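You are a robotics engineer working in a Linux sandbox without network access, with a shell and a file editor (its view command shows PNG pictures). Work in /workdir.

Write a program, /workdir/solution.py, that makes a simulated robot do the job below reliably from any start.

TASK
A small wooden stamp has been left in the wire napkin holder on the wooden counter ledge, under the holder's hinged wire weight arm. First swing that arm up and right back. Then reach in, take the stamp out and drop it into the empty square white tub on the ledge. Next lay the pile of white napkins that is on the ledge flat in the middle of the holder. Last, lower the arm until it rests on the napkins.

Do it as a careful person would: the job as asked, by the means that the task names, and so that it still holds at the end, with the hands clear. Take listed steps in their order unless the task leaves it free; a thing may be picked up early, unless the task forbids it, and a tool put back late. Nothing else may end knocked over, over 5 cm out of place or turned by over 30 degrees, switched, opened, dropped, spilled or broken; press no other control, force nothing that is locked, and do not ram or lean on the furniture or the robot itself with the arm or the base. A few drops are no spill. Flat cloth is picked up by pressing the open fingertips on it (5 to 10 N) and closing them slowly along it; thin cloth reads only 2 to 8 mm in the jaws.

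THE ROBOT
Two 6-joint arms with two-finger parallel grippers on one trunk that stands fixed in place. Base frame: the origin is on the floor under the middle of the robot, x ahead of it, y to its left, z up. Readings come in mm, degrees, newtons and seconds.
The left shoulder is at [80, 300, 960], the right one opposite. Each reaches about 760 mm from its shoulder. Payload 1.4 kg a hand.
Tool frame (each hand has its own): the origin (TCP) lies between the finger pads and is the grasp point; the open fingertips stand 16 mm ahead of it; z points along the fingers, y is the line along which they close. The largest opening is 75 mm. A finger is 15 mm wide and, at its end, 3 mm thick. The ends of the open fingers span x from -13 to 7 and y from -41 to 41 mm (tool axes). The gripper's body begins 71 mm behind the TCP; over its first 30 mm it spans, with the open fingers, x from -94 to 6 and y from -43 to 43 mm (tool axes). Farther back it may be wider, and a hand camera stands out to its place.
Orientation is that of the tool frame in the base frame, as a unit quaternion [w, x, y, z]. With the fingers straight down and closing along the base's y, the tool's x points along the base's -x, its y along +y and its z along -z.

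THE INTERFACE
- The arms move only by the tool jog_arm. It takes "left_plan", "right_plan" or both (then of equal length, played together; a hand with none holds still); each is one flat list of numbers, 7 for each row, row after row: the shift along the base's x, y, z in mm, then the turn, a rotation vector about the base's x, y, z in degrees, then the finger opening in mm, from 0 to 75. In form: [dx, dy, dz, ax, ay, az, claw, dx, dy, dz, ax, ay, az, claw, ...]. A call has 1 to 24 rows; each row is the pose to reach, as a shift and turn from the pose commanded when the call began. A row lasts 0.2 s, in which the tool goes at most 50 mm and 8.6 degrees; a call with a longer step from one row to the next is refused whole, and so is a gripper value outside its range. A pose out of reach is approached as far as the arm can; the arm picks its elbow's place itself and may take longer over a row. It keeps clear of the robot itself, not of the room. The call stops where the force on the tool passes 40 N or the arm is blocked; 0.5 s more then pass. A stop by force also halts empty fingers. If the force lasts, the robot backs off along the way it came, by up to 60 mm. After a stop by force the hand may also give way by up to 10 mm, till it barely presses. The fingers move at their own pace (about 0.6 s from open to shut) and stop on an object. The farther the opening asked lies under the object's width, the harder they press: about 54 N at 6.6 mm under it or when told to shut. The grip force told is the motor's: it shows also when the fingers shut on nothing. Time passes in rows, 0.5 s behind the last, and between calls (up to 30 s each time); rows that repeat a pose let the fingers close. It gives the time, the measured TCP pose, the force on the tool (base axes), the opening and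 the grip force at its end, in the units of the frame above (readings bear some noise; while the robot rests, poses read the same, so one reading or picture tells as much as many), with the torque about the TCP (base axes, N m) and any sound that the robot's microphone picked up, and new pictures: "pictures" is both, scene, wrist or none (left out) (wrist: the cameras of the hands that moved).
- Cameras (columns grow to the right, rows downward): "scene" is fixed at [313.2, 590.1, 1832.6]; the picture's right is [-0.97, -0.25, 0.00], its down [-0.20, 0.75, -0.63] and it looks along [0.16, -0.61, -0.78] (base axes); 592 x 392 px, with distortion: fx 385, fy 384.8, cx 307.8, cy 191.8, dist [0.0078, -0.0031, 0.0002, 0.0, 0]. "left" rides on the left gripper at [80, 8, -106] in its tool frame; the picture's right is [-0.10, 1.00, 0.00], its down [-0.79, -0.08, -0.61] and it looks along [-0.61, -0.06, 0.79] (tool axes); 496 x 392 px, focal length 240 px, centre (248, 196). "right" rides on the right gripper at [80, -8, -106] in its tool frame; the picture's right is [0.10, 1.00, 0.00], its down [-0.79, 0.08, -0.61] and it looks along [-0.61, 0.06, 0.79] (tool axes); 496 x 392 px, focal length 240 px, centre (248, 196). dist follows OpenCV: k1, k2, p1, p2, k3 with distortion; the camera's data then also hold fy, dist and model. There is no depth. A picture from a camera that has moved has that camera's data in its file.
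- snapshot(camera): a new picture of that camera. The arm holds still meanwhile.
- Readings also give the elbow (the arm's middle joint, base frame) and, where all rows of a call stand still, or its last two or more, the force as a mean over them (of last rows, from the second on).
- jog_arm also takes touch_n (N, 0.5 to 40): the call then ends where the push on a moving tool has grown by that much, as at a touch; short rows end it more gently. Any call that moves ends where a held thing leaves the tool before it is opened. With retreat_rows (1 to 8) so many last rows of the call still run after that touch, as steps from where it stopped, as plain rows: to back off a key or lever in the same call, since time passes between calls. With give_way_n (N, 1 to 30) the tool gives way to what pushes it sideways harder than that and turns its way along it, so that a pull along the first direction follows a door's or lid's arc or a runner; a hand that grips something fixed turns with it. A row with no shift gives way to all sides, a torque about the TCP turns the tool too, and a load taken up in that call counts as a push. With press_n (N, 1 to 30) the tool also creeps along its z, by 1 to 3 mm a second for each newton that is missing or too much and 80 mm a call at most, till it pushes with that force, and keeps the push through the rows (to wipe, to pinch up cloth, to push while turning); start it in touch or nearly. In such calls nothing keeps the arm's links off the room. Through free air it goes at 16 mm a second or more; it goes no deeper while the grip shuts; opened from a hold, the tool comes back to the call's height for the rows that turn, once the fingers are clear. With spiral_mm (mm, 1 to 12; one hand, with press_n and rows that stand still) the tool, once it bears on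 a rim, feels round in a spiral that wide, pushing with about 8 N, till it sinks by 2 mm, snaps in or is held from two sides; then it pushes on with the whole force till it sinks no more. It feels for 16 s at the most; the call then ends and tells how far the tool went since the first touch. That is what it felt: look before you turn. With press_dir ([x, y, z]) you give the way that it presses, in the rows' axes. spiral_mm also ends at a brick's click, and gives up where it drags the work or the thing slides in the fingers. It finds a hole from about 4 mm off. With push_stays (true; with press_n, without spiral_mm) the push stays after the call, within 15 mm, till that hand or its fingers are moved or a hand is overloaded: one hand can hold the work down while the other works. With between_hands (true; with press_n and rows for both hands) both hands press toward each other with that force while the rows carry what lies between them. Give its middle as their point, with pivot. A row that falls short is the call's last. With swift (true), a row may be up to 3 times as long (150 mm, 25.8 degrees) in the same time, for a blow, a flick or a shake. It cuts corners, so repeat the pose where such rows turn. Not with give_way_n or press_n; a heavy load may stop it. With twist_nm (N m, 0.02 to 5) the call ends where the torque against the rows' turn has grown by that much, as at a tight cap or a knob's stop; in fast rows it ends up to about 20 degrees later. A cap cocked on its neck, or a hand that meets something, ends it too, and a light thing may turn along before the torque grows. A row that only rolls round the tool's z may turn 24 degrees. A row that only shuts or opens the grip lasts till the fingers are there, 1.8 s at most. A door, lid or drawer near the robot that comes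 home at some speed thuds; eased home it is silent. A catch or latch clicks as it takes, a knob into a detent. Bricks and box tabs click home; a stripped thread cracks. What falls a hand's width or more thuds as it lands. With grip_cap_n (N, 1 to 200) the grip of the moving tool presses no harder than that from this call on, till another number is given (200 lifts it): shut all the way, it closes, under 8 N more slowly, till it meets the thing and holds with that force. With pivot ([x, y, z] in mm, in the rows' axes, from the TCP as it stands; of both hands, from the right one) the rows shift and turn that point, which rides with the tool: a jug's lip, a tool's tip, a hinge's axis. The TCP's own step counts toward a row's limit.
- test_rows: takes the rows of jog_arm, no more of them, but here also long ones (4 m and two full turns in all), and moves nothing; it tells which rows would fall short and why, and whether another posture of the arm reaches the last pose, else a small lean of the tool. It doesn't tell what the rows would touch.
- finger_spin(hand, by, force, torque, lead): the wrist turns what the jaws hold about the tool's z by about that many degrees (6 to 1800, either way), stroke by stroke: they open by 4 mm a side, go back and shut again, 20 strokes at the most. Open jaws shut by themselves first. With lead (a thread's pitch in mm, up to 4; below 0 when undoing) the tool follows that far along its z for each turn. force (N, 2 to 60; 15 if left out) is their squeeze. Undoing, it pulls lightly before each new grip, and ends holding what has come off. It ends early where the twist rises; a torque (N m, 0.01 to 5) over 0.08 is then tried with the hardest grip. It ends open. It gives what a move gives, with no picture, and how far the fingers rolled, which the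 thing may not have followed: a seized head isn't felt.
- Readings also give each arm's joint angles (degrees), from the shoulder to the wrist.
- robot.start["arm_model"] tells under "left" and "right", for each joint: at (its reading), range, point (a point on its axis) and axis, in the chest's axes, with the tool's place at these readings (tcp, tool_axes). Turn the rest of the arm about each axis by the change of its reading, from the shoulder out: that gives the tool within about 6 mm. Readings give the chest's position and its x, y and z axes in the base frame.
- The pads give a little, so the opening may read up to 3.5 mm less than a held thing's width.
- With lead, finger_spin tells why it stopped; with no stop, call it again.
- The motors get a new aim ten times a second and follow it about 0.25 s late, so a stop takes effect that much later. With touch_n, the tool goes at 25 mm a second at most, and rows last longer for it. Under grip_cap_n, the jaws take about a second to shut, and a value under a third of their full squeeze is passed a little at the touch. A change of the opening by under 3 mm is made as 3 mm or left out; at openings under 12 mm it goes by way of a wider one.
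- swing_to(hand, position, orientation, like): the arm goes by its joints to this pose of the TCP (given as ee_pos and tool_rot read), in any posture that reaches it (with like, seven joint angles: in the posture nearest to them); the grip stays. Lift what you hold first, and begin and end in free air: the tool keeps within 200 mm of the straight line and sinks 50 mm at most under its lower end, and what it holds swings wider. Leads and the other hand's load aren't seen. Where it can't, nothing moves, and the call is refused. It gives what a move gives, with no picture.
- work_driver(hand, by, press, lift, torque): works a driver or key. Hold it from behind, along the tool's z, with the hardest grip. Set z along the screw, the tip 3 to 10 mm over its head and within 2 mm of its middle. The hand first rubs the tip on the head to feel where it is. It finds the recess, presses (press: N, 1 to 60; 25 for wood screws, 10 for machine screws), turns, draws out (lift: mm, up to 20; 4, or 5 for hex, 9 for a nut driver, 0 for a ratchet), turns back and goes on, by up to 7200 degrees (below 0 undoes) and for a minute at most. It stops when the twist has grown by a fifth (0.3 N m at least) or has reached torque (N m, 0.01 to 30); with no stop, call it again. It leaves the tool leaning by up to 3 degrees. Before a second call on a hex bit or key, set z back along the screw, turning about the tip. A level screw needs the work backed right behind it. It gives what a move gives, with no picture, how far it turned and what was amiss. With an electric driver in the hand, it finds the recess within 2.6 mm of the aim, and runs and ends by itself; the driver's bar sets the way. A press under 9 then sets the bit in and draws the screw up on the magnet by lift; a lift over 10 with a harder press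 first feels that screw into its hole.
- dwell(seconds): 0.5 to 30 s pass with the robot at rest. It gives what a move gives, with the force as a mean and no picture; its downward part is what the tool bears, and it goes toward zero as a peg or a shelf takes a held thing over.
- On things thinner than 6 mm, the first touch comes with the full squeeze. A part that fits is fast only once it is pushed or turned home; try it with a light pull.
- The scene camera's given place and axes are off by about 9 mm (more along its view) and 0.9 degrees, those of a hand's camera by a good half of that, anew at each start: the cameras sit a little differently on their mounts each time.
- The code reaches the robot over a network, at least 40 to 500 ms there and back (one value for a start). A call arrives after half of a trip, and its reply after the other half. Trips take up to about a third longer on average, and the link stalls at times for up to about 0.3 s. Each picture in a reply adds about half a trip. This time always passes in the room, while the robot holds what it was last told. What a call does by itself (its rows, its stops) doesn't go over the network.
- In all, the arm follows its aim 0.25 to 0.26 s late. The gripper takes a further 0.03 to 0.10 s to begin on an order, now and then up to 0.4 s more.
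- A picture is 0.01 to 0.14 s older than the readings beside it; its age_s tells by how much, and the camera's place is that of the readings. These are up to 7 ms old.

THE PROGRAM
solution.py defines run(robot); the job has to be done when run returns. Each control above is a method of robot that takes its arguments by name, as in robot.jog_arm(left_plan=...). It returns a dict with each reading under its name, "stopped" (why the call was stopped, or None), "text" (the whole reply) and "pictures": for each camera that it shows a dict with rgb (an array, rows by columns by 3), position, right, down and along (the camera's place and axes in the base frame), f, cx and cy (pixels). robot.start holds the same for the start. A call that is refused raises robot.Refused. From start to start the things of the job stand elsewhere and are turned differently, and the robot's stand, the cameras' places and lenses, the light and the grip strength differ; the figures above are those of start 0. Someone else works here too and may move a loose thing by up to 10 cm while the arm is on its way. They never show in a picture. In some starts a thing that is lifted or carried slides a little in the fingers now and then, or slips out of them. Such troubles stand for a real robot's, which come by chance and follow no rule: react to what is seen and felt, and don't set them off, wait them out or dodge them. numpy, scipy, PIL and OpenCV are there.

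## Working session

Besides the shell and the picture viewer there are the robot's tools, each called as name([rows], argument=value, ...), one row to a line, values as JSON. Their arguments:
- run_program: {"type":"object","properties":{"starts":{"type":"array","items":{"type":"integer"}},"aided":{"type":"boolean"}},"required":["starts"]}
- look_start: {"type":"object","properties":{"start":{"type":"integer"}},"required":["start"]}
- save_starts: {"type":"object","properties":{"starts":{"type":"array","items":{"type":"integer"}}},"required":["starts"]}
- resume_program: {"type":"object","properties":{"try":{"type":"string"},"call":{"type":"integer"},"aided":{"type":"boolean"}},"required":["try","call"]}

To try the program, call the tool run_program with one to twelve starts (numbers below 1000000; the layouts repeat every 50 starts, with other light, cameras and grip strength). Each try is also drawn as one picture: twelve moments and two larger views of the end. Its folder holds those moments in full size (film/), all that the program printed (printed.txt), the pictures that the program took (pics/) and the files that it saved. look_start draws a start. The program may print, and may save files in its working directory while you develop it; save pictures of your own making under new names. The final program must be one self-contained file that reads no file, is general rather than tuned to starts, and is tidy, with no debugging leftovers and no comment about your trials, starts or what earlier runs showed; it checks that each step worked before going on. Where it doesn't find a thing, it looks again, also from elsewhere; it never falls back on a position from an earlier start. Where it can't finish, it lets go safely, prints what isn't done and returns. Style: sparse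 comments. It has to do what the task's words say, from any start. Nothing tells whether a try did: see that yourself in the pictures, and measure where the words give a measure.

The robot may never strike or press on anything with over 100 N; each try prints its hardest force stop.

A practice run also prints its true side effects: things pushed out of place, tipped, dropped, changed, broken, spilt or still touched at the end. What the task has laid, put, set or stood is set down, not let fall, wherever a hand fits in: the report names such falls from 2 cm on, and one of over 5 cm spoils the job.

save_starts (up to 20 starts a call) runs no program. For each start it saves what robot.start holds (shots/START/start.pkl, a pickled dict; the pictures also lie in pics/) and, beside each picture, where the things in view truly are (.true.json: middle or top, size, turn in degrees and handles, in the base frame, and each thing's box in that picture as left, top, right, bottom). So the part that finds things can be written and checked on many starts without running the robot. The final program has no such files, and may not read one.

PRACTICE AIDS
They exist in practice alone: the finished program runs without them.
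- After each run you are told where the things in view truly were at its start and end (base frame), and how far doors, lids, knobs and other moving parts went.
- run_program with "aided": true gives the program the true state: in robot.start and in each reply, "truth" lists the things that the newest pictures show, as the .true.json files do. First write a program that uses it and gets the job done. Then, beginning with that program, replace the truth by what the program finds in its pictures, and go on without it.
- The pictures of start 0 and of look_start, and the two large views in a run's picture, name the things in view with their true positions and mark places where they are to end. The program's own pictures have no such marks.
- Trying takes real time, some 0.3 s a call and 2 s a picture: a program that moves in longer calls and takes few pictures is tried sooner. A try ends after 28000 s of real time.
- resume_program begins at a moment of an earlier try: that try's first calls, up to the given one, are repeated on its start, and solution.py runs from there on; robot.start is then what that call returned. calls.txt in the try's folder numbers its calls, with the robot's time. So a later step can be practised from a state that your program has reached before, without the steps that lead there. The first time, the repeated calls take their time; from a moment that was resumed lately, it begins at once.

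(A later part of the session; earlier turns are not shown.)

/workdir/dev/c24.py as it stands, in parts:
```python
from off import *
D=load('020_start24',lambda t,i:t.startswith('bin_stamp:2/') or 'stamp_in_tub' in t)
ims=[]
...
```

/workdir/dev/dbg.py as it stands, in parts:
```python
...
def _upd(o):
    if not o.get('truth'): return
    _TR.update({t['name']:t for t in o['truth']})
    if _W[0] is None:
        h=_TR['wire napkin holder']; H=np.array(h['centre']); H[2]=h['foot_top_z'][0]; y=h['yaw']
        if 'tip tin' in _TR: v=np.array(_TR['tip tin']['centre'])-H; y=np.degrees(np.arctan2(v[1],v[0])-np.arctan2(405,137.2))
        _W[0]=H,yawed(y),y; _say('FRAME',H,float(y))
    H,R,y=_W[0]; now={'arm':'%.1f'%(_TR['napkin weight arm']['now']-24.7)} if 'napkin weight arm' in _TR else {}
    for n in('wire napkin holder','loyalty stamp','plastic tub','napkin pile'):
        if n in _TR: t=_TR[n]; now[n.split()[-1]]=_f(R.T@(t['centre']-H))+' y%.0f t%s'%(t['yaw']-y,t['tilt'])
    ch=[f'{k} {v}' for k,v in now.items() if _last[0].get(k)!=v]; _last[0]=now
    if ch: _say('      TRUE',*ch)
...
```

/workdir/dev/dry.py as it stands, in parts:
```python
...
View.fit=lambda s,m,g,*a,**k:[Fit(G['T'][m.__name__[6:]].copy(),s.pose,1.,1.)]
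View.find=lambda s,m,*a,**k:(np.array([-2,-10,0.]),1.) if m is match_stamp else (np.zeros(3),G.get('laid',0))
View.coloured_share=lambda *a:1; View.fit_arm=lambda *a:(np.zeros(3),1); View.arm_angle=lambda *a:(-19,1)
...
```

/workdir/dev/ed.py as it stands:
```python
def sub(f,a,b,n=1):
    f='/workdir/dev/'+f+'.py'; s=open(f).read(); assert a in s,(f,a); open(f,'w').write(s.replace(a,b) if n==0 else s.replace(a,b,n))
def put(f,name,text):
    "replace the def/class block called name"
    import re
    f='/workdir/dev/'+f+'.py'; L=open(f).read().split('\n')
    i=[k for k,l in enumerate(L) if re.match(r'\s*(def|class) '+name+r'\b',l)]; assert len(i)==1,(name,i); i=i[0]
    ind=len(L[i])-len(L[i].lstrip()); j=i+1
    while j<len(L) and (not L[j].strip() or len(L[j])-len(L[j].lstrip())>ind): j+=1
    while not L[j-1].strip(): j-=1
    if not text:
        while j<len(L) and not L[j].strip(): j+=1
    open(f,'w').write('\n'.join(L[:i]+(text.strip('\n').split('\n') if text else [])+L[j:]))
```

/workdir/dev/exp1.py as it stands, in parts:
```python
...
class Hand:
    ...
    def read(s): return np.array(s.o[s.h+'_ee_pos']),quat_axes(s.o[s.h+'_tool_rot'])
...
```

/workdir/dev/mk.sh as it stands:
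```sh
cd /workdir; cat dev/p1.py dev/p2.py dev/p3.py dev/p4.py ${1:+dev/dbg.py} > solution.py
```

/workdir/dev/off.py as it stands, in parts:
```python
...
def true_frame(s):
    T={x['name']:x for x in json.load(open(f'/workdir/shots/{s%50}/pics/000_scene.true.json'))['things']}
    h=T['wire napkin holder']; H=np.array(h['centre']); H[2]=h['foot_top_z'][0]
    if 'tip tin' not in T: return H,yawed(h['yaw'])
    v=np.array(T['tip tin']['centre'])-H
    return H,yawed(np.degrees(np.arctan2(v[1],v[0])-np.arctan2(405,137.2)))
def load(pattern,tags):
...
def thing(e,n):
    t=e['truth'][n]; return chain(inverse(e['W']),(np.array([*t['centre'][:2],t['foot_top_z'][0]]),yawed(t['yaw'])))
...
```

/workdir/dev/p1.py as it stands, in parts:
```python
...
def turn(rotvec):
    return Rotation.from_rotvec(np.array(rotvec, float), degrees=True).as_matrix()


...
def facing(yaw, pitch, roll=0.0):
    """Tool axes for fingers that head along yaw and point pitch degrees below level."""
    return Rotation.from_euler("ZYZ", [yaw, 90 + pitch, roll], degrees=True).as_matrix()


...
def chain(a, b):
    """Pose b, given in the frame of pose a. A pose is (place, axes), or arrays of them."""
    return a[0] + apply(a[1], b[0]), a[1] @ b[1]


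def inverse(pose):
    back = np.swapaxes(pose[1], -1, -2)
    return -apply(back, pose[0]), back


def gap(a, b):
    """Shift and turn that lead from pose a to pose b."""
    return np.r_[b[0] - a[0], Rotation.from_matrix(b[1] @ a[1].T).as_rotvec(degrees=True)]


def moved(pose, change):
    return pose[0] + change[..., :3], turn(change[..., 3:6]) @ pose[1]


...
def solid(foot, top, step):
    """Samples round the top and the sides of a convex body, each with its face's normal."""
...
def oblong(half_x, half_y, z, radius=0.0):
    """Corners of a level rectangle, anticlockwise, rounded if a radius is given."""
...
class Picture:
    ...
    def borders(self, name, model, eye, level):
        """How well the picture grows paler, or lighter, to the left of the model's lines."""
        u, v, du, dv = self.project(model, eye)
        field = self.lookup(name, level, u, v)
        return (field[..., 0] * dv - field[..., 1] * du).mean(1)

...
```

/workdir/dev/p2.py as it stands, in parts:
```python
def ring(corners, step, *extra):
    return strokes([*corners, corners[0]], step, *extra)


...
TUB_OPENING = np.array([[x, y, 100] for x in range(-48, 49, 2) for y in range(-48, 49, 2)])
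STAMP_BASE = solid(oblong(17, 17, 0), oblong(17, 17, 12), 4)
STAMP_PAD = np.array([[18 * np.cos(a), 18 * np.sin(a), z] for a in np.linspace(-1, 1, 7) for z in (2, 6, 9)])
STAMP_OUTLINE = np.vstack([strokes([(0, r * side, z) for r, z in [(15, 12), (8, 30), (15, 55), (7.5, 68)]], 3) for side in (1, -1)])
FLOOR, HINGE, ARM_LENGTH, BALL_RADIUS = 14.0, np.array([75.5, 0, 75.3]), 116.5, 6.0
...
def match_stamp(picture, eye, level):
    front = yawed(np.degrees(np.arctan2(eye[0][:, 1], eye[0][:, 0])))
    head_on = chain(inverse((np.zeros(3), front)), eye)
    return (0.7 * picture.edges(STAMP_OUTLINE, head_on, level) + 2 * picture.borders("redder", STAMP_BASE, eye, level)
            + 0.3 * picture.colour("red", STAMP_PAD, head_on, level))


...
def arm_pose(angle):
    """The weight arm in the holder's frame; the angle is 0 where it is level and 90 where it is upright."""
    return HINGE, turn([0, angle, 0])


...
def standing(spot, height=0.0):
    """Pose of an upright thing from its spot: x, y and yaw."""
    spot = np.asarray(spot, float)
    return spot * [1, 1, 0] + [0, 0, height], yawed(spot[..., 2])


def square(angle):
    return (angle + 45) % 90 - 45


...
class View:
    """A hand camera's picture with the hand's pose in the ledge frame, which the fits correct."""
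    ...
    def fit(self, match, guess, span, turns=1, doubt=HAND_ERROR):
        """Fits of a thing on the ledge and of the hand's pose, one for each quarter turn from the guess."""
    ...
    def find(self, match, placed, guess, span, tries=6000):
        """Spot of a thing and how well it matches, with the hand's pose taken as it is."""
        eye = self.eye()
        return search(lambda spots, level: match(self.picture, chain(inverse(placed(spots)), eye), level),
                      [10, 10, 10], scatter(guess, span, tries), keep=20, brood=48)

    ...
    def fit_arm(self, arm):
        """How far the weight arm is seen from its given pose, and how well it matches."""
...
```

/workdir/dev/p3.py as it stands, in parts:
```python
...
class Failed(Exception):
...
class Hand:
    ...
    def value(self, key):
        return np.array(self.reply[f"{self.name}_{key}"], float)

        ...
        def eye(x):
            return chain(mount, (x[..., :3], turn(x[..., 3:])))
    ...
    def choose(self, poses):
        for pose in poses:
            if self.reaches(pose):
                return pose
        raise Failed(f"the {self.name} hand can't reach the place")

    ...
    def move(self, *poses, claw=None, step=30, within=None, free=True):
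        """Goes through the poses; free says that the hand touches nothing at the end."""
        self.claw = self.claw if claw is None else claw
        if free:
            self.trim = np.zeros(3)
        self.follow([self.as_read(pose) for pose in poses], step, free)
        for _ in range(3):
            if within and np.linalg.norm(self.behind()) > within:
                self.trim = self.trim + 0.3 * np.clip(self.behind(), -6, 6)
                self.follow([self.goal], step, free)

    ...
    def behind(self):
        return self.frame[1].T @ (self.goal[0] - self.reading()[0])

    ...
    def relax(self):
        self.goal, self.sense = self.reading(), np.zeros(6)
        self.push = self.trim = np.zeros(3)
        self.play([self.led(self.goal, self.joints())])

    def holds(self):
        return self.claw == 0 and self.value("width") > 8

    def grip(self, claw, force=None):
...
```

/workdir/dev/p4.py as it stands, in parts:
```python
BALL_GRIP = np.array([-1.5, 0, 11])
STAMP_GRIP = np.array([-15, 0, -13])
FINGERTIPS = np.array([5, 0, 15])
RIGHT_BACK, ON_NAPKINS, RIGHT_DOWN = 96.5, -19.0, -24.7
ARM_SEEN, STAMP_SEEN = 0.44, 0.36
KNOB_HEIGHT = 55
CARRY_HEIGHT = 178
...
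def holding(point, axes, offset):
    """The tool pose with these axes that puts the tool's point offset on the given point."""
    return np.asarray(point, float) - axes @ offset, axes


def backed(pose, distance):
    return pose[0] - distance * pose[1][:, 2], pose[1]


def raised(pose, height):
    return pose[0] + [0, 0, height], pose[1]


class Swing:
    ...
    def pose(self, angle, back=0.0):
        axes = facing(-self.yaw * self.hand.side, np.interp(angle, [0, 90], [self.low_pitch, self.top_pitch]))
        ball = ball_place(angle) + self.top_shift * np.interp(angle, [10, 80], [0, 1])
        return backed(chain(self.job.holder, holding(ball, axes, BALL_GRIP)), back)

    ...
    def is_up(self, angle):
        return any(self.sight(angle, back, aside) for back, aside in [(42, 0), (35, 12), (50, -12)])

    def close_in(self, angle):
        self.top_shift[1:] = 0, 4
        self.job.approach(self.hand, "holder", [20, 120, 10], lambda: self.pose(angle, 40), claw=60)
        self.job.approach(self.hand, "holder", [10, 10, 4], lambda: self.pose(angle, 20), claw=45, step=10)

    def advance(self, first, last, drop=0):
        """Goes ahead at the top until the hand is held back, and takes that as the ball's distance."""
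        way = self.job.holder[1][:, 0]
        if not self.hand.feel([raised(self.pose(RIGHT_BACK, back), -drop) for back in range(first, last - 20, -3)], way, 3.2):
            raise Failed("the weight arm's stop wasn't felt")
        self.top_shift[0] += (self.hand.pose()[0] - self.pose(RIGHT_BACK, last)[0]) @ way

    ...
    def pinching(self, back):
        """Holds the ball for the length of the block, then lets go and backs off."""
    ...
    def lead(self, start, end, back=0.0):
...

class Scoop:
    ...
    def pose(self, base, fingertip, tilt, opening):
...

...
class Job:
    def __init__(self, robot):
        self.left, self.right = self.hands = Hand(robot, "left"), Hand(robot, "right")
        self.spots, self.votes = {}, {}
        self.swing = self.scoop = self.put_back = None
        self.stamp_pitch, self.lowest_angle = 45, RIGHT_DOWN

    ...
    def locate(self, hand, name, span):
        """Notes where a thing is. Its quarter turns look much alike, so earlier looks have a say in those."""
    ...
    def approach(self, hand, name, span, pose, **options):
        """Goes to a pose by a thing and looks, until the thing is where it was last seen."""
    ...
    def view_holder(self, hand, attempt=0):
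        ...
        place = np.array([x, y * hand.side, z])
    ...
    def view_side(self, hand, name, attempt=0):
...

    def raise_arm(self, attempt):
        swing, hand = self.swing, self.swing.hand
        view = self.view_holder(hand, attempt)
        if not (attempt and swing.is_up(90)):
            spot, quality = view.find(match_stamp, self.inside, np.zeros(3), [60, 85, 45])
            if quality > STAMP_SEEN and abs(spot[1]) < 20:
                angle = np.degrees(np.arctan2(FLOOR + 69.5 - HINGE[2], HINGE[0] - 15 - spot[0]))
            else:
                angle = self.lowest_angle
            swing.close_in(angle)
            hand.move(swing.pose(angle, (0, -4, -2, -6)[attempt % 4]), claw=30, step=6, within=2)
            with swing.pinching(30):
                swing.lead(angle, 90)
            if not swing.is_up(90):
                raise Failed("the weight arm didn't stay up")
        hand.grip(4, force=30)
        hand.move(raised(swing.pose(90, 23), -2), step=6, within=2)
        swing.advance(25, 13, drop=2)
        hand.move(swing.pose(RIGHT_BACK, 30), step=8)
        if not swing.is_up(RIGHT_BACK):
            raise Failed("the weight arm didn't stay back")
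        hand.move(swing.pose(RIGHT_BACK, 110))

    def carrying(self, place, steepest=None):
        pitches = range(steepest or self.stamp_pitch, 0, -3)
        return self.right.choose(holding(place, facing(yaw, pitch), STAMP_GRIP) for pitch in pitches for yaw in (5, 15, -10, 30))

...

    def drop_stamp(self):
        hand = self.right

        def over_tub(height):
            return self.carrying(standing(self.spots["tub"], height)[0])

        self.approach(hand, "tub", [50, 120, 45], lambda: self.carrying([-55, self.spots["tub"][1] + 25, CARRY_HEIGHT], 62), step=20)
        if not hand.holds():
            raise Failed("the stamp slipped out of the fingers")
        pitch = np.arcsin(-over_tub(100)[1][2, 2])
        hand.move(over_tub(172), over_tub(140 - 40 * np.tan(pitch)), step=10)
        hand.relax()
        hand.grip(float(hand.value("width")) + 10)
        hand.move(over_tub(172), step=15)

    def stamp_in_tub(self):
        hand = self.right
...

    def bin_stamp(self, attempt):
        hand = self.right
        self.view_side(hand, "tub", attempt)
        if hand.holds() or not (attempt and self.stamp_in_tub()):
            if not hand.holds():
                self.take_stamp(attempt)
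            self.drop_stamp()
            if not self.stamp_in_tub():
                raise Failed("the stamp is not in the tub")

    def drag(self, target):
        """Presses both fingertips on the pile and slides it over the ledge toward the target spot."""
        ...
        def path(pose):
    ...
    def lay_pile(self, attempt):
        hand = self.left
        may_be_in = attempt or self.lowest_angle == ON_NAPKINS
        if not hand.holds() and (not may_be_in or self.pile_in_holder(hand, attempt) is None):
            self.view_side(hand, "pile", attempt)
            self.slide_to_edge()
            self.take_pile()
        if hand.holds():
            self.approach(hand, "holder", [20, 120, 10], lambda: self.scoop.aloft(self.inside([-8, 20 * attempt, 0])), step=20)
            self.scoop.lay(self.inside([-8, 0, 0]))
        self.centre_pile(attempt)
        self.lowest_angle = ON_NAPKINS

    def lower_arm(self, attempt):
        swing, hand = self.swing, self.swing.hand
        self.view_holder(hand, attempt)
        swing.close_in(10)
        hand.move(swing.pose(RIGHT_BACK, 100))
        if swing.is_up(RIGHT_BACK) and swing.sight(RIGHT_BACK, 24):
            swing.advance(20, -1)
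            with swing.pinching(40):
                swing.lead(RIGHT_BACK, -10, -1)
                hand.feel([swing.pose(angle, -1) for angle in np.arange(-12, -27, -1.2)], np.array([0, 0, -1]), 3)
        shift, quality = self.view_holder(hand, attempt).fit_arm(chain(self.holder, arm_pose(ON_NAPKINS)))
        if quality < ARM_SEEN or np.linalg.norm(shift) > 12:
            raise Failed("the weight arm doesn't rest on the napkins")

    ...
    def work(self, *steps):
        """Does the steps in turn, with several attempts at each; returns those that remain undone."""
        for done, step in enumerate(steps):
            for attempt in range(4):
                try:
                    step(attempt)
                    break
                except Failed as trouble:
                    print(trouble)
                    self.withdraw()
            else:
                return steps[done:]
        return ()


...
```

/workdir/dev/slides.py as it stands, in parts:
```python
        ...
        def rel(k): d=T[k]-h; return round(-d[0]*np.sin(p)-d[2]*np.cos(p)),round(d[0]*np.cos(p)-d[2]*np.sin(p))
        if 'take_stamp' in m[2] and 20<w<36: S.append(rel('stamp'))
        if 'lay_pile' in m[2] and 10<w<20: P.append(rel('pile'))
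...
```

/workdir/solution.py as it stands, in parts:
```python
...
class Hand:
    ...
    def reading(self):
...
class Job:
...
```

```bash
cd /workdir && cp -r dev /tmp/dev_bak22 && cat > /tmp/e.py <<'EOF'
import sys; sys.path.insert(0,'/workdir/dev')
from ed import *
sub('p2','STAMP_BASE = solid(oblong(17, 17, 0), oblong(17, 17, 12), 4)','STAMP_BASE = np.vstack([solid(oblong(17, 17, 0), oblong(17, 17, 12), 4), ring(oblong(17, 17, 0)[::-1], 4, 0, 0, -1)])')
sub('p2','[[18 * np.cos(a), 18 * np.sin(a), z] for a in np.linspace(-1, 1, 7) for z in (2, 6, 9)]','[[16 * np.cos(a), 16 * np.sin(a), z] for a in np.linspace(-1, 1, 7) for z in (1, 4, 7)]')
sub('p2','+ 2 * picture.borders("redder"','+ 2.5 * picture.borders("redder"')
sub('p2','''def square(angle):''','''def stamp_pose(spot, lying):
    """The stamp in the holder's frame, upright or on its side, on the holder's floor or on the ledge beside it."""
    place, axes = standing(spot)
    place[..., 2] = FLOOR * (np.abs(place[..., 1]) < 101)
    return chain((place, axes), ([-34, 0, 16], turn([0, 91, 0]))) if lying else (place, axes)


def square(angle):''')
EOF
python /tmp/e.py; cat > dev/c27.py <<'EOF'
exec(open('/workdir/dev/off.py').read())
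from multiprocessing import Pool
D=load(sys.argv[1],lambda t,i:'take_stamp' in t or t.startswith('bin_stamp:2'))
def one(k):
    e=D[k]; v=View(e['P'],e['belief'],e['mt']); H=e['spots']['holder']
    if 'take_stamp' in e['tag']: f,=v.fit(match_holder,H,[20,120,10]); H=f.spot
    else: f=v.fit(match_tub,np.array([0,H[1]-280,0]),[70,200,45])[0]
    v.pose=f.pose; out=[]; t=time.time()
    T=chain(inverse(thing(e,'wire napkin holder')),chain(inverse(e['W']),(np.array(e['truth']['loyalty stamp']['centre']),np.eye(3))))[0]
    for ly in (0,1):
        s,q=v.find(match_stamp,lambda s:chain(standing(H),stamp_pose(s,ly)),np.array([0,v.pose[0][1]-H[1],0]),[75,150,180 if ly else 45],tries=30000); out+=['%.2f(%.0f %.0f %.0f)'%(q,*(s[:2]-T[:2]),s[2])]
    return '%d/%d%s t%s %s'%(e['s'],e['i'],'T' if 'take' not in e['tag'] else '',e['truth']['loyalty stamp']['tilt'],' '.join(out))+(' %.1fs'%(time.time()-t) if k==0 else '')
with Pool(2) as p: print(' | '.join(p.map(one,range(len(D)))))
EOF
OMP_NUM_THREADS=1 python dev/c27.py '021_start[78][3-8]'
```

```text
74/9T t0 0.00(13 -102 72) 0.18(82 -186 93) 0.5s | 74/10 t0 0.60(1 0 -1) 0.32(70 -194 74) | 74/11 t0 0.68(2 2 2) 0.25(-67 121 -30) | 77/9T t0 0.02(-39 -198 -3) 0.16(-92 -412 46) | 77/10 t0 0.92(1 -0 0) 0.44(-21 -5 13) | 77/11 t0 0.98(-2 -0 2) 0.30(-28 -6 9) | 78/9T t0 0.03(-126 -438 -8) 0.21(87 -426 75) | 78/10 t0 0.87(-0 0 -1) 0.34(-23 -8 17) | 78/11 t0 0.86(-3 0 0) 0.25(-63 148 -51) | 78/12T t0 0.11(62 -66 -12) 0.34(-24 -23 -17) | 78/14 t0 0.82(-0 1 -3) 0.34(-23 -28 -17) | 78/15 t0 0.89(-4 -0 -6) 0.22(-29 -8 -7) | 78/16T t91 0.00(945 635 49) 0.24(921 520 -135) | 78/18 t91 0.13(935 882 -18) 0.14(805 814 43) | 78/19T t91 0.01(945 629 -15) 0.22(935 556 72) | 78/21 t91 0.09(799 802 21) 0.19(866 806 80) | 83/9T t0 0.11(12 -290 18) 0.23(81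 -393 92) | 83/10 t0 0.91(4 0 -1) 0.42(-35 -28 -32) | 83/11 t0 1.06(4 2 -0) 0.33(-10 25 75) | 83/12T t91 0.24(-11 -44 -32) 1.07(5 7 -44) | 83/14 t91 0.48(24 47 -58) 0.99(7 2 -44) | 83/15T t91 0.07(-37 -244 23) 0.31(16 -432 -128) | 83/17 t91 0.52(-6 17 -3) 1.05(6 -2 -46) | 83/18 t91 0.47(29 38 28) 0.89(8 1 -46) | 83/19T t91 0.12(-38 -246 -71) 0.29(10 -400 -136) | 83/21 t91 0.64(40 35 12) 1.15(6 1 -46) | 84/9T t0 -0.01(-2 -308 62) 0.18(77 -158 -101) | 84/10 t0 0.98(1 2 -1) 0.45(-24 -24 -17) | 84/11 t0 0.91(1 1 1) 0.28(-35 -8 28) | 85/7T t0 -0.04(-45 -211 -40) 0.21(82 -447 -85) | 85/8 t0 0.98(3 0 0) 0.46(-76 -21 -167) | 85/9 t0 0.98(2 -1 -1) 0.28(-24 -8 13) | 86/7T t0 0.04(-47 -208 -44) 0.24(76 -445 -81) | 86/8 t0 0.78(2 1 1) 0.36(-24 -8 17) | 86/9 t0 0.83(1 0 1) 0.29(-28 -20 -14) | 87/9T t0 0.01(62 -310 -1) 0.17(70 -409 129) | 87/10 t0 0.78(0 -0 -1) 0.36(-24 -8 16) | 87/11 t0 0.79(-1 -0 0) 0.25(87 -166 23)
```

```bash
cd /workdir && cat > /tmp/e.py <<'EOF'
import sys; sys.path.insert(0,'/workdir/dev')
from ed import *
sub('p4','STAMP_GRIP = np.array([-15, 0, -13])','KNOB_GRIP, NECK_GRIP = np.array([-16, 0, -17]), np.array([-4, 0, 6])')
sub('p4','KNOB_HEIGHT = 55','KNOB_HEIGHT, NECK_HEIGHT = 55, 32')
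sub('p4','self.stamp_pitch, self.lowest_angle = 45, RIGHT_DOWN','self.stamp_grip, self.stamp_pitch, self.lowest_angle = KNOB_GRIP, 45, RIGHT_DOWN')
put('p4','carrying','''
    def carrying(self, place, steeper=0):
        choices = [facing(yaw, pitch) for pitch in range(self.stamp_pitch + steeper, 0, -3) for yaw in (5, 15, -10, 30)]
        return self.right.choose(holding(place, axes, self.stamp_grip) for axes in choices)

    def find_stamp(self, view):
        """The stamp's spot in the holder's frame, and whether it lies on its side."""
        def find(lying):
            guess = np.array([0, view.pose[0][1] - self.spots["holder"][1], 0])
            return view.find(match_stamp, lambda spots: chain(self.holder, stamp_pose(spots, lying)), guess, [75, 150, 180], 30000)

        (upright, quality), (lying, lying_quality) = find(False), find(True)
        if max(quality, lying_quality) < 0.48:
            raise Failed("the stamp is not in sight")
        return (upright, False) if quality > lying_quality else (lying, True)

    def stamp_grasp(self, view):
        """A steep pose that keeps the fingers off the holder's hoops, along the stamp if that is lying."""
        def cost(choice):
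            yaw = np.radians(choice[0])
            room = abs(abs(spot[1] - 55 * np.sin(yaw)) - 101) - 58 * np.cos(yaw)
            askew = abs((choice[0] - spot[2] + 90) % 180 - 90) if lying else 0.15 * abs(choice[0] - 10)
            return askew - choice[1] - 2 * min(room, 10)

        spot, lying = self.find_stamp(view)
        place, axes = chain(self.holder, stamp_pose(spot, lying))
        self.stamp_grip, height, flattest = (NECK_GRIP, NECK_HEIGHT, 26) if lying else (KNOB_GRIP, KNOB_HEIGHT, 18)
        choices = sorted(((yaw, pitch) for yaw in range(-40, 41, 10) for pitch in range(flattest, 43, 4)), key=cost)
        return self.right.choose(holding(place + height * axes[:, 2], facing(*choice), self.stamp_grip) for choice in choices)
''')
put('p4','take_stamp','''
    def take_stamp(self, view):
        hand = self.right
        pose = self.stamp_grasp(view)
        hand.move(backed(pose, 130), backed(pose, 65))
        pose = self.stamp_grasp(self.locate(hand, "holder", [20, 120, 10]))
        hand.move(backed(pose, 55), pose, claw=65 if self.stamp_grip is KNOB_GRIP else 75, step=10, within=3.5)
        hand.relax()
        if hand.grip(0, force=12) < 12:
            hand.grip(65)
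            raise Failed("the fingers missed the stamp")
        self.stamp_pitch = round(np.degrees(np.arcsin(-pose[1][2, 2])))
        held = pose[0] + pose[1] @ self.stamp_grip
        above = self.carrying([-15, held[1], CARRY_HEIGHT])
        self.put_back = lambda: (hand.move(above, pose, step=15), hand.grip(65))
        hand.move(moved(raised(pose, 10), 0.15 * gap(pose, above)), step=10)
        hand.move(above, step=20, within=6)
''')
put('p4','drop_stamp','''
    def drop_stamp(self):
        hand = self.right

        def over_tub(height):
            return self.carrying(standing(self.spots["tub"], height)[0] + [8, 0, 0], 14)

        self.approach(hand, "tub", [50, 120, 45], lambda: self.carrying([-55, self.spots["tub"][1] + 25, CARRY_HEIGHT], 20), step=20)
        if not hand.holds():
            raise Failed("the stamp slipped out of the fingers")
        pitch = np.arcsin(-over_tub(100)[1][2, 2])
        hand.move(over_tub(172), over_tub(113 + (5 - self.stamp_grip[0] - 52 * np.sin(pitch)) / np.cos(pitch)), step=10)
        hand.relax()
        hand.grip(min(75, float(hand.value("width")) + 10))
        hand.move(over_tub(172), step=15)
''')
put('p4','bin_stamp','''
    def bin_stamp(self, attempt):
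        hand = self.right
        self.view_side(hand, "tub", attempt)
        if hand.holds() or not (attempt and self.stamp_in_tub()):
            if not hand.holds():
                self.take_stamp(self.view_side(hand, "tub", 1) if attempt % 3 == 2 else self.view_holder(hand, attempt))
            self.drop_stamp()
            if not self.stamp_in_tub():
                raise Failed("the stamp is not in the tub")
''')
put('p4','raise_arm','''
    def arm_lies_at(self, view, angle):
        shift, quality = view.fit_arm(chain(self.holder, arm_pose(angle)))
        return quality > ARM_SEEN and np.linalg.norm(shift) < 10

    def raise_arm(self, attempt):
        swing, hand = self.swing, self.swing.hand
        view = self.view_holder(hand, attempt)
        spot, quality = view.find(match_stamp, self.inside, np.zeros(3), [60, 85, 45])
        on_stamp = quality > STAMP_SEEN and abs(spot[1]) < 20
        angle = np.degrees(np.arctan2(FLOOR + 69.5 - HINGE[2], HINGE[0] - 15 - spot[0])) if on_stamp else self.lowest_angle
        if not attempt or self.arm_lies_at(view, angle) or not swing.is_up(90):
            swing.close_in(angle)
            hand.move(swing.pose(angle, (-4, -6, -2, -8)[attempt % 4]), claw=30, step=6, within=3)
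            with swing.pinching(34):
                swing.lead(angle, 90, -4)
            if not swing.is_up(90):
                raise Failed("the weight arm didn't stay up")
        hand.grip(4, force=30)
        hand.move(raised(swing.pose(90, 23), -2), step=6, within=2)
        swing.advance(25, 13, drop=2)
        hand.move(swing.pose(RIGHT_BACK, 30), step=8)
        if not swing.is_up(RIGHT_BACK):
            raise Failed("the weight arm didn't stay back")
        hand.move(swing.pose(RIGHT_BACK, 110))
''')
sub('p4','''        shift, quality = self.view_holder(hand, attempt).fit_arm(chain(self.holder, arm_pose(ON_NAPKINS)))
        if quality < ARM_SEEN or np.linalg.norm(shift) > 12:
''','''        if not self.arm_lies_at(self.view_holder(hand, attempt), ON_NAPKINS):
''')
sub('p4','''        return backed(chain(self.job.holder, holding(ball, axes, BALL_GRIP)), back)''','''        return chain(self.job.holder, holding(ball, axes, BALL_GRIP + [0.4 * min(back, 0), 0, back]))''')
sub('p4','for attempt in range(4):\n                try','for attempt in range(6):\n                try')
sub('p4','20 * attempt, 0','(0, 20, 40)[attempt % 3], 0')
sub('p3','''        for _ in range(3):
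            if within and np.linalg.norm(self.behind()) > within:''','''        for slack in (0, 0, 0.5, 1, 1.5):
            if within and np.linalg.norm(self.behind()) > within + slack:''')
EOF
python /tmp/e.py; grep -h -A2 'look.*lower_arm:10' runs/02[012]_*/log.txt | grep fit_arm | tr -d '()' | awk '{printf "%.0f/%s ", sqrt($3*$3+$4*$4), $6}'; echo; sed -i 's/(np.array(\[-2,-10,0.\]),1.) if m is match_stamp/(np.array([-2,-10,0.]),float(a[0](np.zeros(3))[1][2,2])) if m is match_stamp/' dev/dry.py;  OMP_NUM_THREADS=1 python dev/dry.py | cut -c1-200 | awk 'NR<=50' | grep -v "{'All done.'} {}$" ; sh dev/mk.sh d; cat dev/mkx.sh dev/e1.py
```

```text
3/0.82 1/0.74 1/0.67 4/0.63 1/0.75 5/0.61 4/0.70 4/0.58 3/0.59 3/0.78 3/0.69 2/0.64 5/0.74 2/0.83 2/0.59 1/0.79 3/0.80 
2 [552.  -1. 948.] ('r', 0, 10, 35) (28, 0) 42 {'All done.'} {'stamp_in_tub:6/approach:4': [12.0, 1.0]}
5 [530.  43. 964.] ('l', 0, 10, 35) (28, 0) 42 {'All done.'} {'stamp_in_tub:6/approach:4': [12.0, 1.0]}
8 [588.  69. 956.] ('l', 0, 10, 35) (28, 0) 38 {'All done.'} {'stamp_in_tub:6/approach:4': [16.0, 1.0]}
11 [549. -23. 962.] ('r', 0, 10, 35) (28, 0) 42 {'All done.'} {'stamp_in_tub:6/approach:4': [10.0, 1.0]}
19 [602. -36. 960.] ('r', 5, 5, 35) (28, 0) 42 {'All done.'} {'stamp_in_tub:6/approach:4': [8.0, 1.0]}
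25 [560.  42. 952.] ('l', 0, 10, 35) (28, 0) 42 {'All done.'} {'stamp_in_tub:6/approach:4': [15.0, 1.0]}
27 [574.  30. 953.] ('l', 0, 10, 35) (28, 0) 42 {'All done.'} {'stamp_in_tub:6/approach:4': [10.0, 1.0]}
32 [583.  10. 959.] ('l', 5, 5, 35) (28, 0) 42 {'All done.'} {'stamp_in_tub:6/approach:4': [8.0, 1.0]}
35 [588. -12. 964.] ('r', 5, 5, 35) (28, 0) 42 {'All done.'} {'stamp_in_tub:6/approach:4': [15.0, 1.0]}
36 [563. -26. 963.] ('r', 0, 10, 35) (28, 0) 42 {'All done.'} {'stamp_in_tub:6/approach:4': [7.0, 1.0]}
38 [593.  31. 962.] ('l', 5, 5, 35) (28, 0) 38 {'All done.'} {'stamp_in_tub:6/approach:4': [16.0, 1.0]}
40 [526.  92. 948.] ('l', 0, 10, 35) (28, 0) 42 {'All done.'} {'stamp_in_tub:6/approach:4': [12.0, 1.0]}
41 [580. -45. 955.] ('r', 0, 10, 35) (28, 0) 42 {'All done.'} {'stamp_in_tub:6/approach:4': [18.0, 1.0]}
43 [586.   2. 959.] ('l', 5, 5, 35) (28, 0) 42 {'All done.'} {'stamp_in_tub:6/approach:4': [15.0, 1.0]}
45 [603.  73. 948.] ('l', 0, 10, 35) (28, 0) 34 {'All done.'} {'stamp_in_tub:6/approach:4': [13.0, 1.0]}
# experiment build for resume_program: $1 defines exp(job)
cd /workdir; sh dev/mk.sh d
python - >> solution.py <<'PY'
import pickle
d=pickle.load(open('/workdir/shots/1/start.pkl','rb')); print('_AM=',repr(d['arm_model']))
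PY
cat $1 >> solution.py
cat >> solution.py <<'PY'
def _run(robot):
    s=dict(robot.dwell(seconds=0.5)); s['arm_model']=robot.start.get('arm_model',_AM)
    s['pictures']={c:robot.snapshot(camera=c)['pictures'][c] for c in('left','right')}; robot.start=s
    exp(Job(robot))
PY
def exp(job):
    job.survey(0); job.park(job.right); hand=job.left
    for extra in [(0,0),(0,18),(-8,0)]:
        spot=job.pile_in_holder(0)
        H=job.spots['holder'].copy()
        if any(extra):
            job.spots['holder']=H+np.r_[spot[:2]-extra,0]; spot=np.r_[extra,0]
        job.nudge(spot); job.spots['holder']=H
    job.pile_in_holder(0)
```

```bash
cd /workdir && cat > dev/e2.py <<'EOF'

_drop=Job.drop_stamp; _n=[0]
def _dropping(s):
    if not _n[0]:
        _n[0]=1; h=s.right; rng=np.random.default_rng(int(abs(h.reading()[0][1])*10))
        y=s.spots['holder'][1]+rng.uniform(-45,10); z=rng.uniform(125,178)
        p=s.carrying([-15,y,z]); h.move((p[0],turn([rng.uniform(-12,12),0,0])@p[1])); h.grip(45)
        raise Failed('test drop')
    _drop(s)
Job.drop_stamp=_dropping
EOF
sh dev/mk.sh d; cat dev/e2.py >> solution.py
```

```text
(no output)
```

run_program(starts=[128,90,91,92,94,95,96,97], aided=true)

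```text
start 128: the program ran to its end; ended at 380 s after 165 calls; force stops 0; side effects: none; picture: runs/023_start128/film.png
truly, at the start (base frame, mm): napkin weight arm middle [616.0, -36.0, 1041.0], turned to 32.1 degrees (shut 0.0, open 130.0); loyalty stamp middle [606.0, -45.0, 1006.0], turned -5.0 degrees; plastic tub middle [593.0, -303.0, 1008.0], turned 145.0 degrees; napkin pile middle [600.0, 218.0, 966.0], turned 52.0 degrees; wire napkin holder middle [609.0, -36.0, 1003.0], turned -5.0 degrees; tip tin middle [781.0, 356.0, 925.0], turned -55.0 degrees; vinegar bottle middle [756.0, 119.0, 991.0], turned -60.0 degrees; oil bottle middle [798.0, 203.0, 955.0], turned -5.0 degrees
truly, at the end (base frame, mm): napkin weight arm middle [626.0, -36.0, 1010.0], turned to 5.8 degrees (shut 0.0, open 130.0); loyalty stamp middle [601.0, -278.0, 981.0], turned 95.0 degrees; plastic tub middle [589.0, -303.0, 1008.0], turned 145.0 degrees; napkin pile middle [612.0, -39.0, 980.0], turned 83.0 degrees; wire napkin holder middle [616.0, -35.0, 1003.0], turned -5.0 degrees
truly, parts that move: napkin weight arm turns from 0 (shut) to 130 (open) degrees: 32.1 at the start, 5.8 to 121 on the way, 5.8 at the end
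test drop
the right hand was stopped (stopped in row 24 (right hand): the held thing left the tool; the commanded pose is now the measured one)
All done.

start 90: the program ran to its end; ended at 305 s after 153 calls; force stops 0; side effects: none; picture: runs/023_start90/film.png
truly, at the start (base frame, mm): napkin weight arm middle [533.0, 93.0, 1031.0], turned to 32.1 degrees (shut 0.0, open 130.0); loyalty stamp middle [525.0, 82.0, 996.0], turned 5.0 degrees; plastic tub middle [556.0, -136.0, 998.0], turned 42.0 degrees; napkin pile middle [466.0, 416.0, 956.0], turned -158.0 degrees; wire napkin holder middle [526.0, 92.0, 993.0], turned 5.0 degrees; vinegar bottle middle [643.0, 271.0, 981.0], turned -50.0 degrees; oil bottle middle [669.0, 361.0, 945.0], turned 5.0 degrees; tip tin middle [625.0, 508.0, 915.0], turned -45.0 degrees; salmon tin middle [725.0, 247.0, 911.0], turned -19.0 degrees; salmon tin middle [726.0, 247.0, 872.0], turned -61.0 degrees; salmon tin middle [725.0, 247.0, 950.0], turned -17.0 degrees; salmon tin middle [725.0, 247.0, 989.0], turned -26.0 degrees; salmon tin middle [725.0, 247.0, 1028.0], turned -51.0 degrees
truly, at the end (base frame, mm): napkin weight arm middle [540.0, 93.0, 1000.0], turned to 5.8 degrees (shut 0.0, open 130.0); plastic tub middle [530.0, -108.0, 998.0], turned 37.0 degrees; napkin pile middle [527.0, 88.0, 970.0], turned -175.0 degrees; wire napkin holder middle [531.0, 92.0, 993.0], turned 5.0 degrees; vinegar bottle middle [643.0, 271.0, 981.0], turned -50.0 degrees; salmon tin middle [725.0, 247.0, 1106.0], turned -2.0 degrees; oil bottle middle [669.0, 361.0, 945.0], turned 5.0 degrees; salmon tin middle [726.0, 247.0, 1067.0], turned -84.0 degrees; salmon tin middle [725.0, 247.0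, 1028.0], turned -51.0 degrees; salmon tin middle [725.0, 247.0, 989.0], turned -26.0 degrees; tip tin middle [625.0, 508.0, 915.0], turned -45.0 degrees; salmon tin middle [725.0, 247.0, 950.0], turned -17.0 degrees
truly, parts that move: napkin weight arm turns from 0 (shut) to 130 (open) degrees: 32.1 at the start, 5.8 to 121.7 on the way, 5.8 at the end
test drop
All done.

start 91: the program ran to its end; ended at 295 s after 131 calls; force stops 0; side effects: board tub was pushed out of place; napkin rack was pushed out of place; picture: runs/023_start91/film.png
truly, at the start (base frame, mm): napkin weight arm middle [586.0, -44.0, 1038.0], turned to 32.1 degrees (shut 0.0, open 130.0); loyalty stamp middle [578.0, -55.0, 1003.0], turned 4.0 degrees; plastic tub middle [619.0, -275.0, 1005.0], turned -167.0 degrees; napkin pile middle [528.0, 249.0, 963.0], turned 159.0 degrees; wire napkin holder middle [580.0, -45.0, 1000.0], turned 4.0 degrees; tip tin middle [688.0, 369.0, 922.0], turned -46.0 degrees; oil bottle middle [728.0, 221.0, 952.0], turned 4.0 degrees; vinegar bottle middle [700.0, 131.0, 988.0], turned -51.0 degrees
truly, at the end (base frame, mm): napkin weight arm middle [549.0, -246.0, 1000.0], turned to -0.0 degrees (shut 0.0, open 130.0); loyalty stamp middle [602.0, -225.0, 985.0], turned -47.0 degrees; plastic tub middle [646.0, -421.0, 1005.0], turned -176.0 degrees; napkin pile middle [528.0, 249.0, 963.0], turned 159.0 degrees; wire napkin holder middle [547.0, -258.0, 1000.0], turned 84.0 degrees; tip tin middle [688.0, 369.0, 922.0], turned -46.0 degrees; vinegar bottle middle [700.0, 131.0, 988.0], turned -51.0 degrees
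truly, parts that move: napkin weight arm turns from 0 (shut) to 130 (open) degrees: 32.1 at the start, -0 to 130 on the way, -0 at the end
test drop
the fingers missed the stamp
the fingers missed the stamp
the right hand was stopped (stopped in row 6 (right hand): the held thing left the tool; the commanded pose is now the measured one)
the right hand can't reach the place
the holder is not in sight
Not done: bin stamp, lay pile, lower arm

start 92: the program ran to its end; ended at 238 s after 103 calls; force stops 0; side effects: stamp on the floor; picture: runs/023_start92/film.png
truly, at the start (base frame, mm): napkin weight arm middle [534.0, 60.0, 1029.0], turned to 32.1 degrees (shut 0.0, open 130.0); loyalty stamp middle [526.0, 50.0, 994.0], turned 1.0 degrees; plastic tub middle [544.0, -198.0, 996.0], turned -39.0 degrees; napkin pile middle [513.0, 324.0, 954.0], turned -170.0 degrees; wire napkin holder middle [528.0, 60.0, 991.0], turned 1.0 degrees; vinegar bottle middle [658.0, 229.0, 979.0], turned -54.0 degrees; oil bottle middle [691.0, 317.0, 943.0], turned 1.0 degrees; tip tin middle [659.0, 468.0, 913.0], turned -49.0 degrees; salmon tin middle [738.0, 199.0, 909.0], turned -24.0 degrees; salmon tin middle [739.0, 199.0, 870.0], turned -65.0 degrees
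truly, at the end (base frame, mm): napkin weight arm middle [612.0, 62.0, 1090.0], turned to 121.0 degrees (shut 0.0, open 130.0); plastic tub middle [544.0, -198.0, 996.0], turned -39.0 degrees; napkin pile middle [513.0, 324.0, 954.0], turned -170.0 degrees; wire napkin holder middle [530.0, 60.0, 991.0], turned 1.0 degrees; vinegar bottle middle [658.0, 229.0, 979.0], turned -54.0 degrees; oil bottle middle [691.0, 317.0, 943.0], turned 1.0 degrees; salmon tin middle [738.0, 199.0, 1104.0], turned -6.0 degrees; salmon tin middle [739.0, 199.0, 1065.0], turned -88.0 degrees; salmon tin middle [738.0, 199.0, 1026.0], turned -56.0 degrees; tip tin middle [659.0, 468.0, 913.0], turned -49.0 degrees
truly, parts that move: napkin weight arm turns from 0 (shut) to 130 (open) degrees: 32.1 at the start, 32.1 to 121.1 on the way, 121 at the end
test drop
the stamp is not in sight
the stamp is not in sight
the stamp is not in sight
the stamp is not in sight
the stamp is not in sight
Not done: bin stamp, lay pile, lower arm

start 94: the program ran to its end; ended at 604 s after 317 calls; force stops 0; side effects: none; picture: runs/023_start94/film.png
truly, at the start (base frame, mm): napkin weight arm middle [579.0, -32.0, 1029.0], turned to 32.1 degrees (shut 0.0, open 130.0); loyalty stamp middle [569.0, -42.0, 993.0], turned -4.0 degrees; plastic tub middle [557.0, -245.0, 995.0], turned -154.0 degrees; napkin pile middle [587.0, 232.0, 953.0], turned 61.0 degrees; wire napkin holder middle [572.0, -32.0, 991.0], turned -4.0 degrees; tip tin middle [737.0, 363.0, 913.0], turned -54.0 degrees; vinegar bottle middle [716.0, 126.0, 978.0], turned -59.0 degrees; oil bottle middle [757.0, 210.0, 943.0], turned -4.0 degrees; salmon tin middle [793.0, 89.0, 909.0],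 turned -28.0 degrees; salmon tin middle [794.0, 88.0, 870.0], turned -70.0 degrees
truly, at the end (base frame, mm): napkin weight arm middle [649.0, -46.0, 1088.0], turned to 129.9 degrees (shut 0.0, open 130.0); loyalty stamp middle [572.0, -241.0, 966.0], turned 110.0 degrees; plastic tub middle [568.0, -248.0, 995.0], turned -155.0 degrees; napkin pile middle [559.0, -79.0, 967.0], turned 100.0 degrees; wire napkin holder middle [559.0, -70.0, 991.0], turned 15.0 degrees
truly, parts that move: napkin weight arm turns from 0 (shut) to 130 (open) degrees: 32.1 at the start, 32.1 to 130 on the way, 129.9 at the end
test drop
the fingers missed the stamp
the fingers missed the weight arm's ball
the fingers missed the weight arm's ball
the fingers missed the weight arm's ball
the fingers missed the weight arm's ball
the fingers missed the weight arm's ball
the fingers missed the weight arm's ball
Not done: lower arm

start 95: the program ran to its end; ended at 332 s after 157 calls; force stops 0; side effects: none; picture: runs/023_start95/film.png
truly, at the start (base frame, mm): napkin weight arm middle [610.0, 73.0, 1031.0], turned to 32.1 degrees (shut 0.0, open 130.0); loyalty stamp middle [602.0, 63.0, 996.0], turned 5.0 degrees; plastic tub middle [624.0, -189.0, 998.0], turned 153.0 degrees; napkin pile middle [554.0, 317.0, 956.0], turned -172.0 degrees; wire napkin holder middle [603.0, 73.0, 993.0], turned 5.0 degrees; vinegar bottle middle [719.0, 251.0, 981.0], turned -50.0 degrees; tip tin middle [702.0, 489.0, 915.0], turned -45.0 degrees; oil bottle middle [746.0, 341.0, 945.0], turned 5.0 degrees
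truly, at the end (base frame, mm): napkin weight arm middle [620.0, 73.0, 1000.0], turned to 5.8 degrees (shut 0.0, open 130.0); loyalty stamp middle [604.0, -194.0, 986.0], turned -11.0 degrees; plastic tub middle [621.0, -189.0, 998.0], turned 153.0 degrees; napkin pile middle [618.0, 68.0, 970.0], turned -175.0 degrees; wire napkin holder middle [610.0, 72.0, 993.0], turned 6.0 degrees; vinegar bottle middle [719.0, 251.0, 981.0], turned -50.0 degrees
truly, parts that move: napkin weight arm turns from 0 (shut) to 130 (open) degrees: 32.1 at the start, 5.6 to 120.7 on the way, 5.8 at the end
test drop
All done.

start 96: the program ran to its end; ended at 361 s after 133 calls; force stops 2, the hardest at 40 N; side effects: none; picture: runs/023_start96/film.png
truly, at the start (base frame, mm): napkin weight arm middle [607.0, 6.0, 1038.0], turned to 32.1 degrees (shut 0.0, open 130.0); loyalty stamp middle [598.0, -3.0, 1003.0], turned -3.0 degrees; plastic tub middle [596.0, -318.0, 1005.0], turned 3.0 degrees; napkin pile middle [583.0, 383.0, 963.0], turned 113.0 degrees; wire napkin holder middle [601.0, 6.0, 1000.0], turned -3.0 degrees; vinegar bottle middle [741.0, 167.0, 988.0], turned -58.0 degrees; tip tin middle [757.0, 405.0, 922.0], turned -53.0 degrees; oil bottle middle [780.0, 252.0, 952.0], turned -3.0 degrees
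truly, at the end (base frame, mm): napkin weight arm middle [679.0, -7.0, 1099.0], turned to 111.3 degrees (shut 0.0, open 130.0); loyalty stamp middle [659.0, -4.0, 985.0], turned -127.0 degrees; plastic tub middle [596.0, -318.0, 1005.0], turned 3.0 degrees; napkin pile middle [583.0, 383.0, 963.0], turned 113.0 degrees; wire napkin holder middle [609.0, -1.0, 1000.0], turned -5.0 degrees
truly, parts that move: napkin weight arm turns from 0 (shut) to 130 (open) degrees: 32.1 at the start, 32.1 to 122.2 on the way, 111.3 at the end
test drop
the fingers missed the stamp
the fingers missed the stamp
the fingers missed the stamp
the right hand was stopped (stopped in row 8 (right hand): the force on the tool passed its limit at 40 N (the readings are from after the stop); the commanded pose is now the measured one)
the right hand was stopped (stopped in row 2 (right hand): the force on the tool passed its limit at 40 N (the readings are from after the stop); the commanded pose is now the measured one)
Not done: bin stamp, lay pile, lower arm

start 97: the program ran to its end; ended at 304 s after 137 calls; force stops 0; side effects: none; picture: runs/023_start97/film.png
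truly, at the start (base frame, mm): napkin weight arm middle [524.0, 87.0, 1046.0], turned to 32.1 degrees (shut 0.0, open 130.0); loyalty stamp middle [516.0, 76.0, 1011.0], turned 4.0 degrees; plastic tub middle [554.0, -176.0, 1013.0], turned 84.0 degrees; napkin pile middle [519.0, 348.0, 971.0], turned -172.0 degrees; wire napkin holder middle [517.0, 87.0, 1008.0], turned 4.0 degrees; vinegar bottle middle [639.0, 262.0, 996.0], turned -51.0 degrees; oil bottle middle [668.0, 351.0, 960.0], turned 4.0 degrees; tip tin middle [629.0, 500.0, 930.0], turned -46.0 degrees; salmon tin middle [721.0, 235.0, 887.0], turned -62.0 degrees; salmon tin middle [720.0, 235.0, 926.0], turned -21.0 degrees; salmon tin middle [720.0, 235.0, 965.0], turned -18.0 degrees; salmon tin middle [721.0, 235.0, 1004.0], turned -28.0 degrees; salmon tin middle [720.0, 235.0, 1043.0], turned -53.0 degrees
truly, at the end (base frame, mm): napkin weight arm middle [602.0, 92.0, 1107.0], turned to 120.8 degrees (shut 0.0, open 130.0); loyalty stamp middle [552.0, 172.0, 993.0], turned -12.0 degrees; plastic tub middle [554.0, -176.0, 1013.0], turned 84.0 degrees; napkin pile middle [519.0, 348.0, 971.0], turned -172.0 degrees; wire napkin holder middle [519.0, 90.0, 1008.0], turned 2.0 degrees; vinegar bottle middle [639.0, 262.0, 996.0], turned -51.0 degrees; oil bottle middle [668.0, 351.0, 960.0], turned 4.0 degrees; salmon tin middle [721.0, 235.0, 1121.0], turned -3.0 degrees; salmon tin middle [722.0, 235.0, 1082.0], turned -86.0 degrees; salmon tin middle [720.0, 235.0, 1043.0], turned -53.0 degrees; salmon tin middle [721.0, 235.0, 1004.0], turned -28.0 degrees; tip tin middle [629.0, 500.0, 930.0], turned -46.0 degrees; salmon tin middle [720.0, 235.0, 965.0], turned -18.0 degrees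; salmon tin middle [720.0, 235.0, 926.0], turned -21.0 degrees
truly, parts that move: napkin weight arm turns from 0 (shut) to 130 (open) degrees: 32.1 at the start, 32.1 to 121 on the way, 120.8 at the end
test drop
the fingers missed the stamp
the stamp is not in sight
the fingers missed the stamp
the fingers missed the stamp
the stamp is not in sight
Not done: bin stamp, lay pile, lower arm
```

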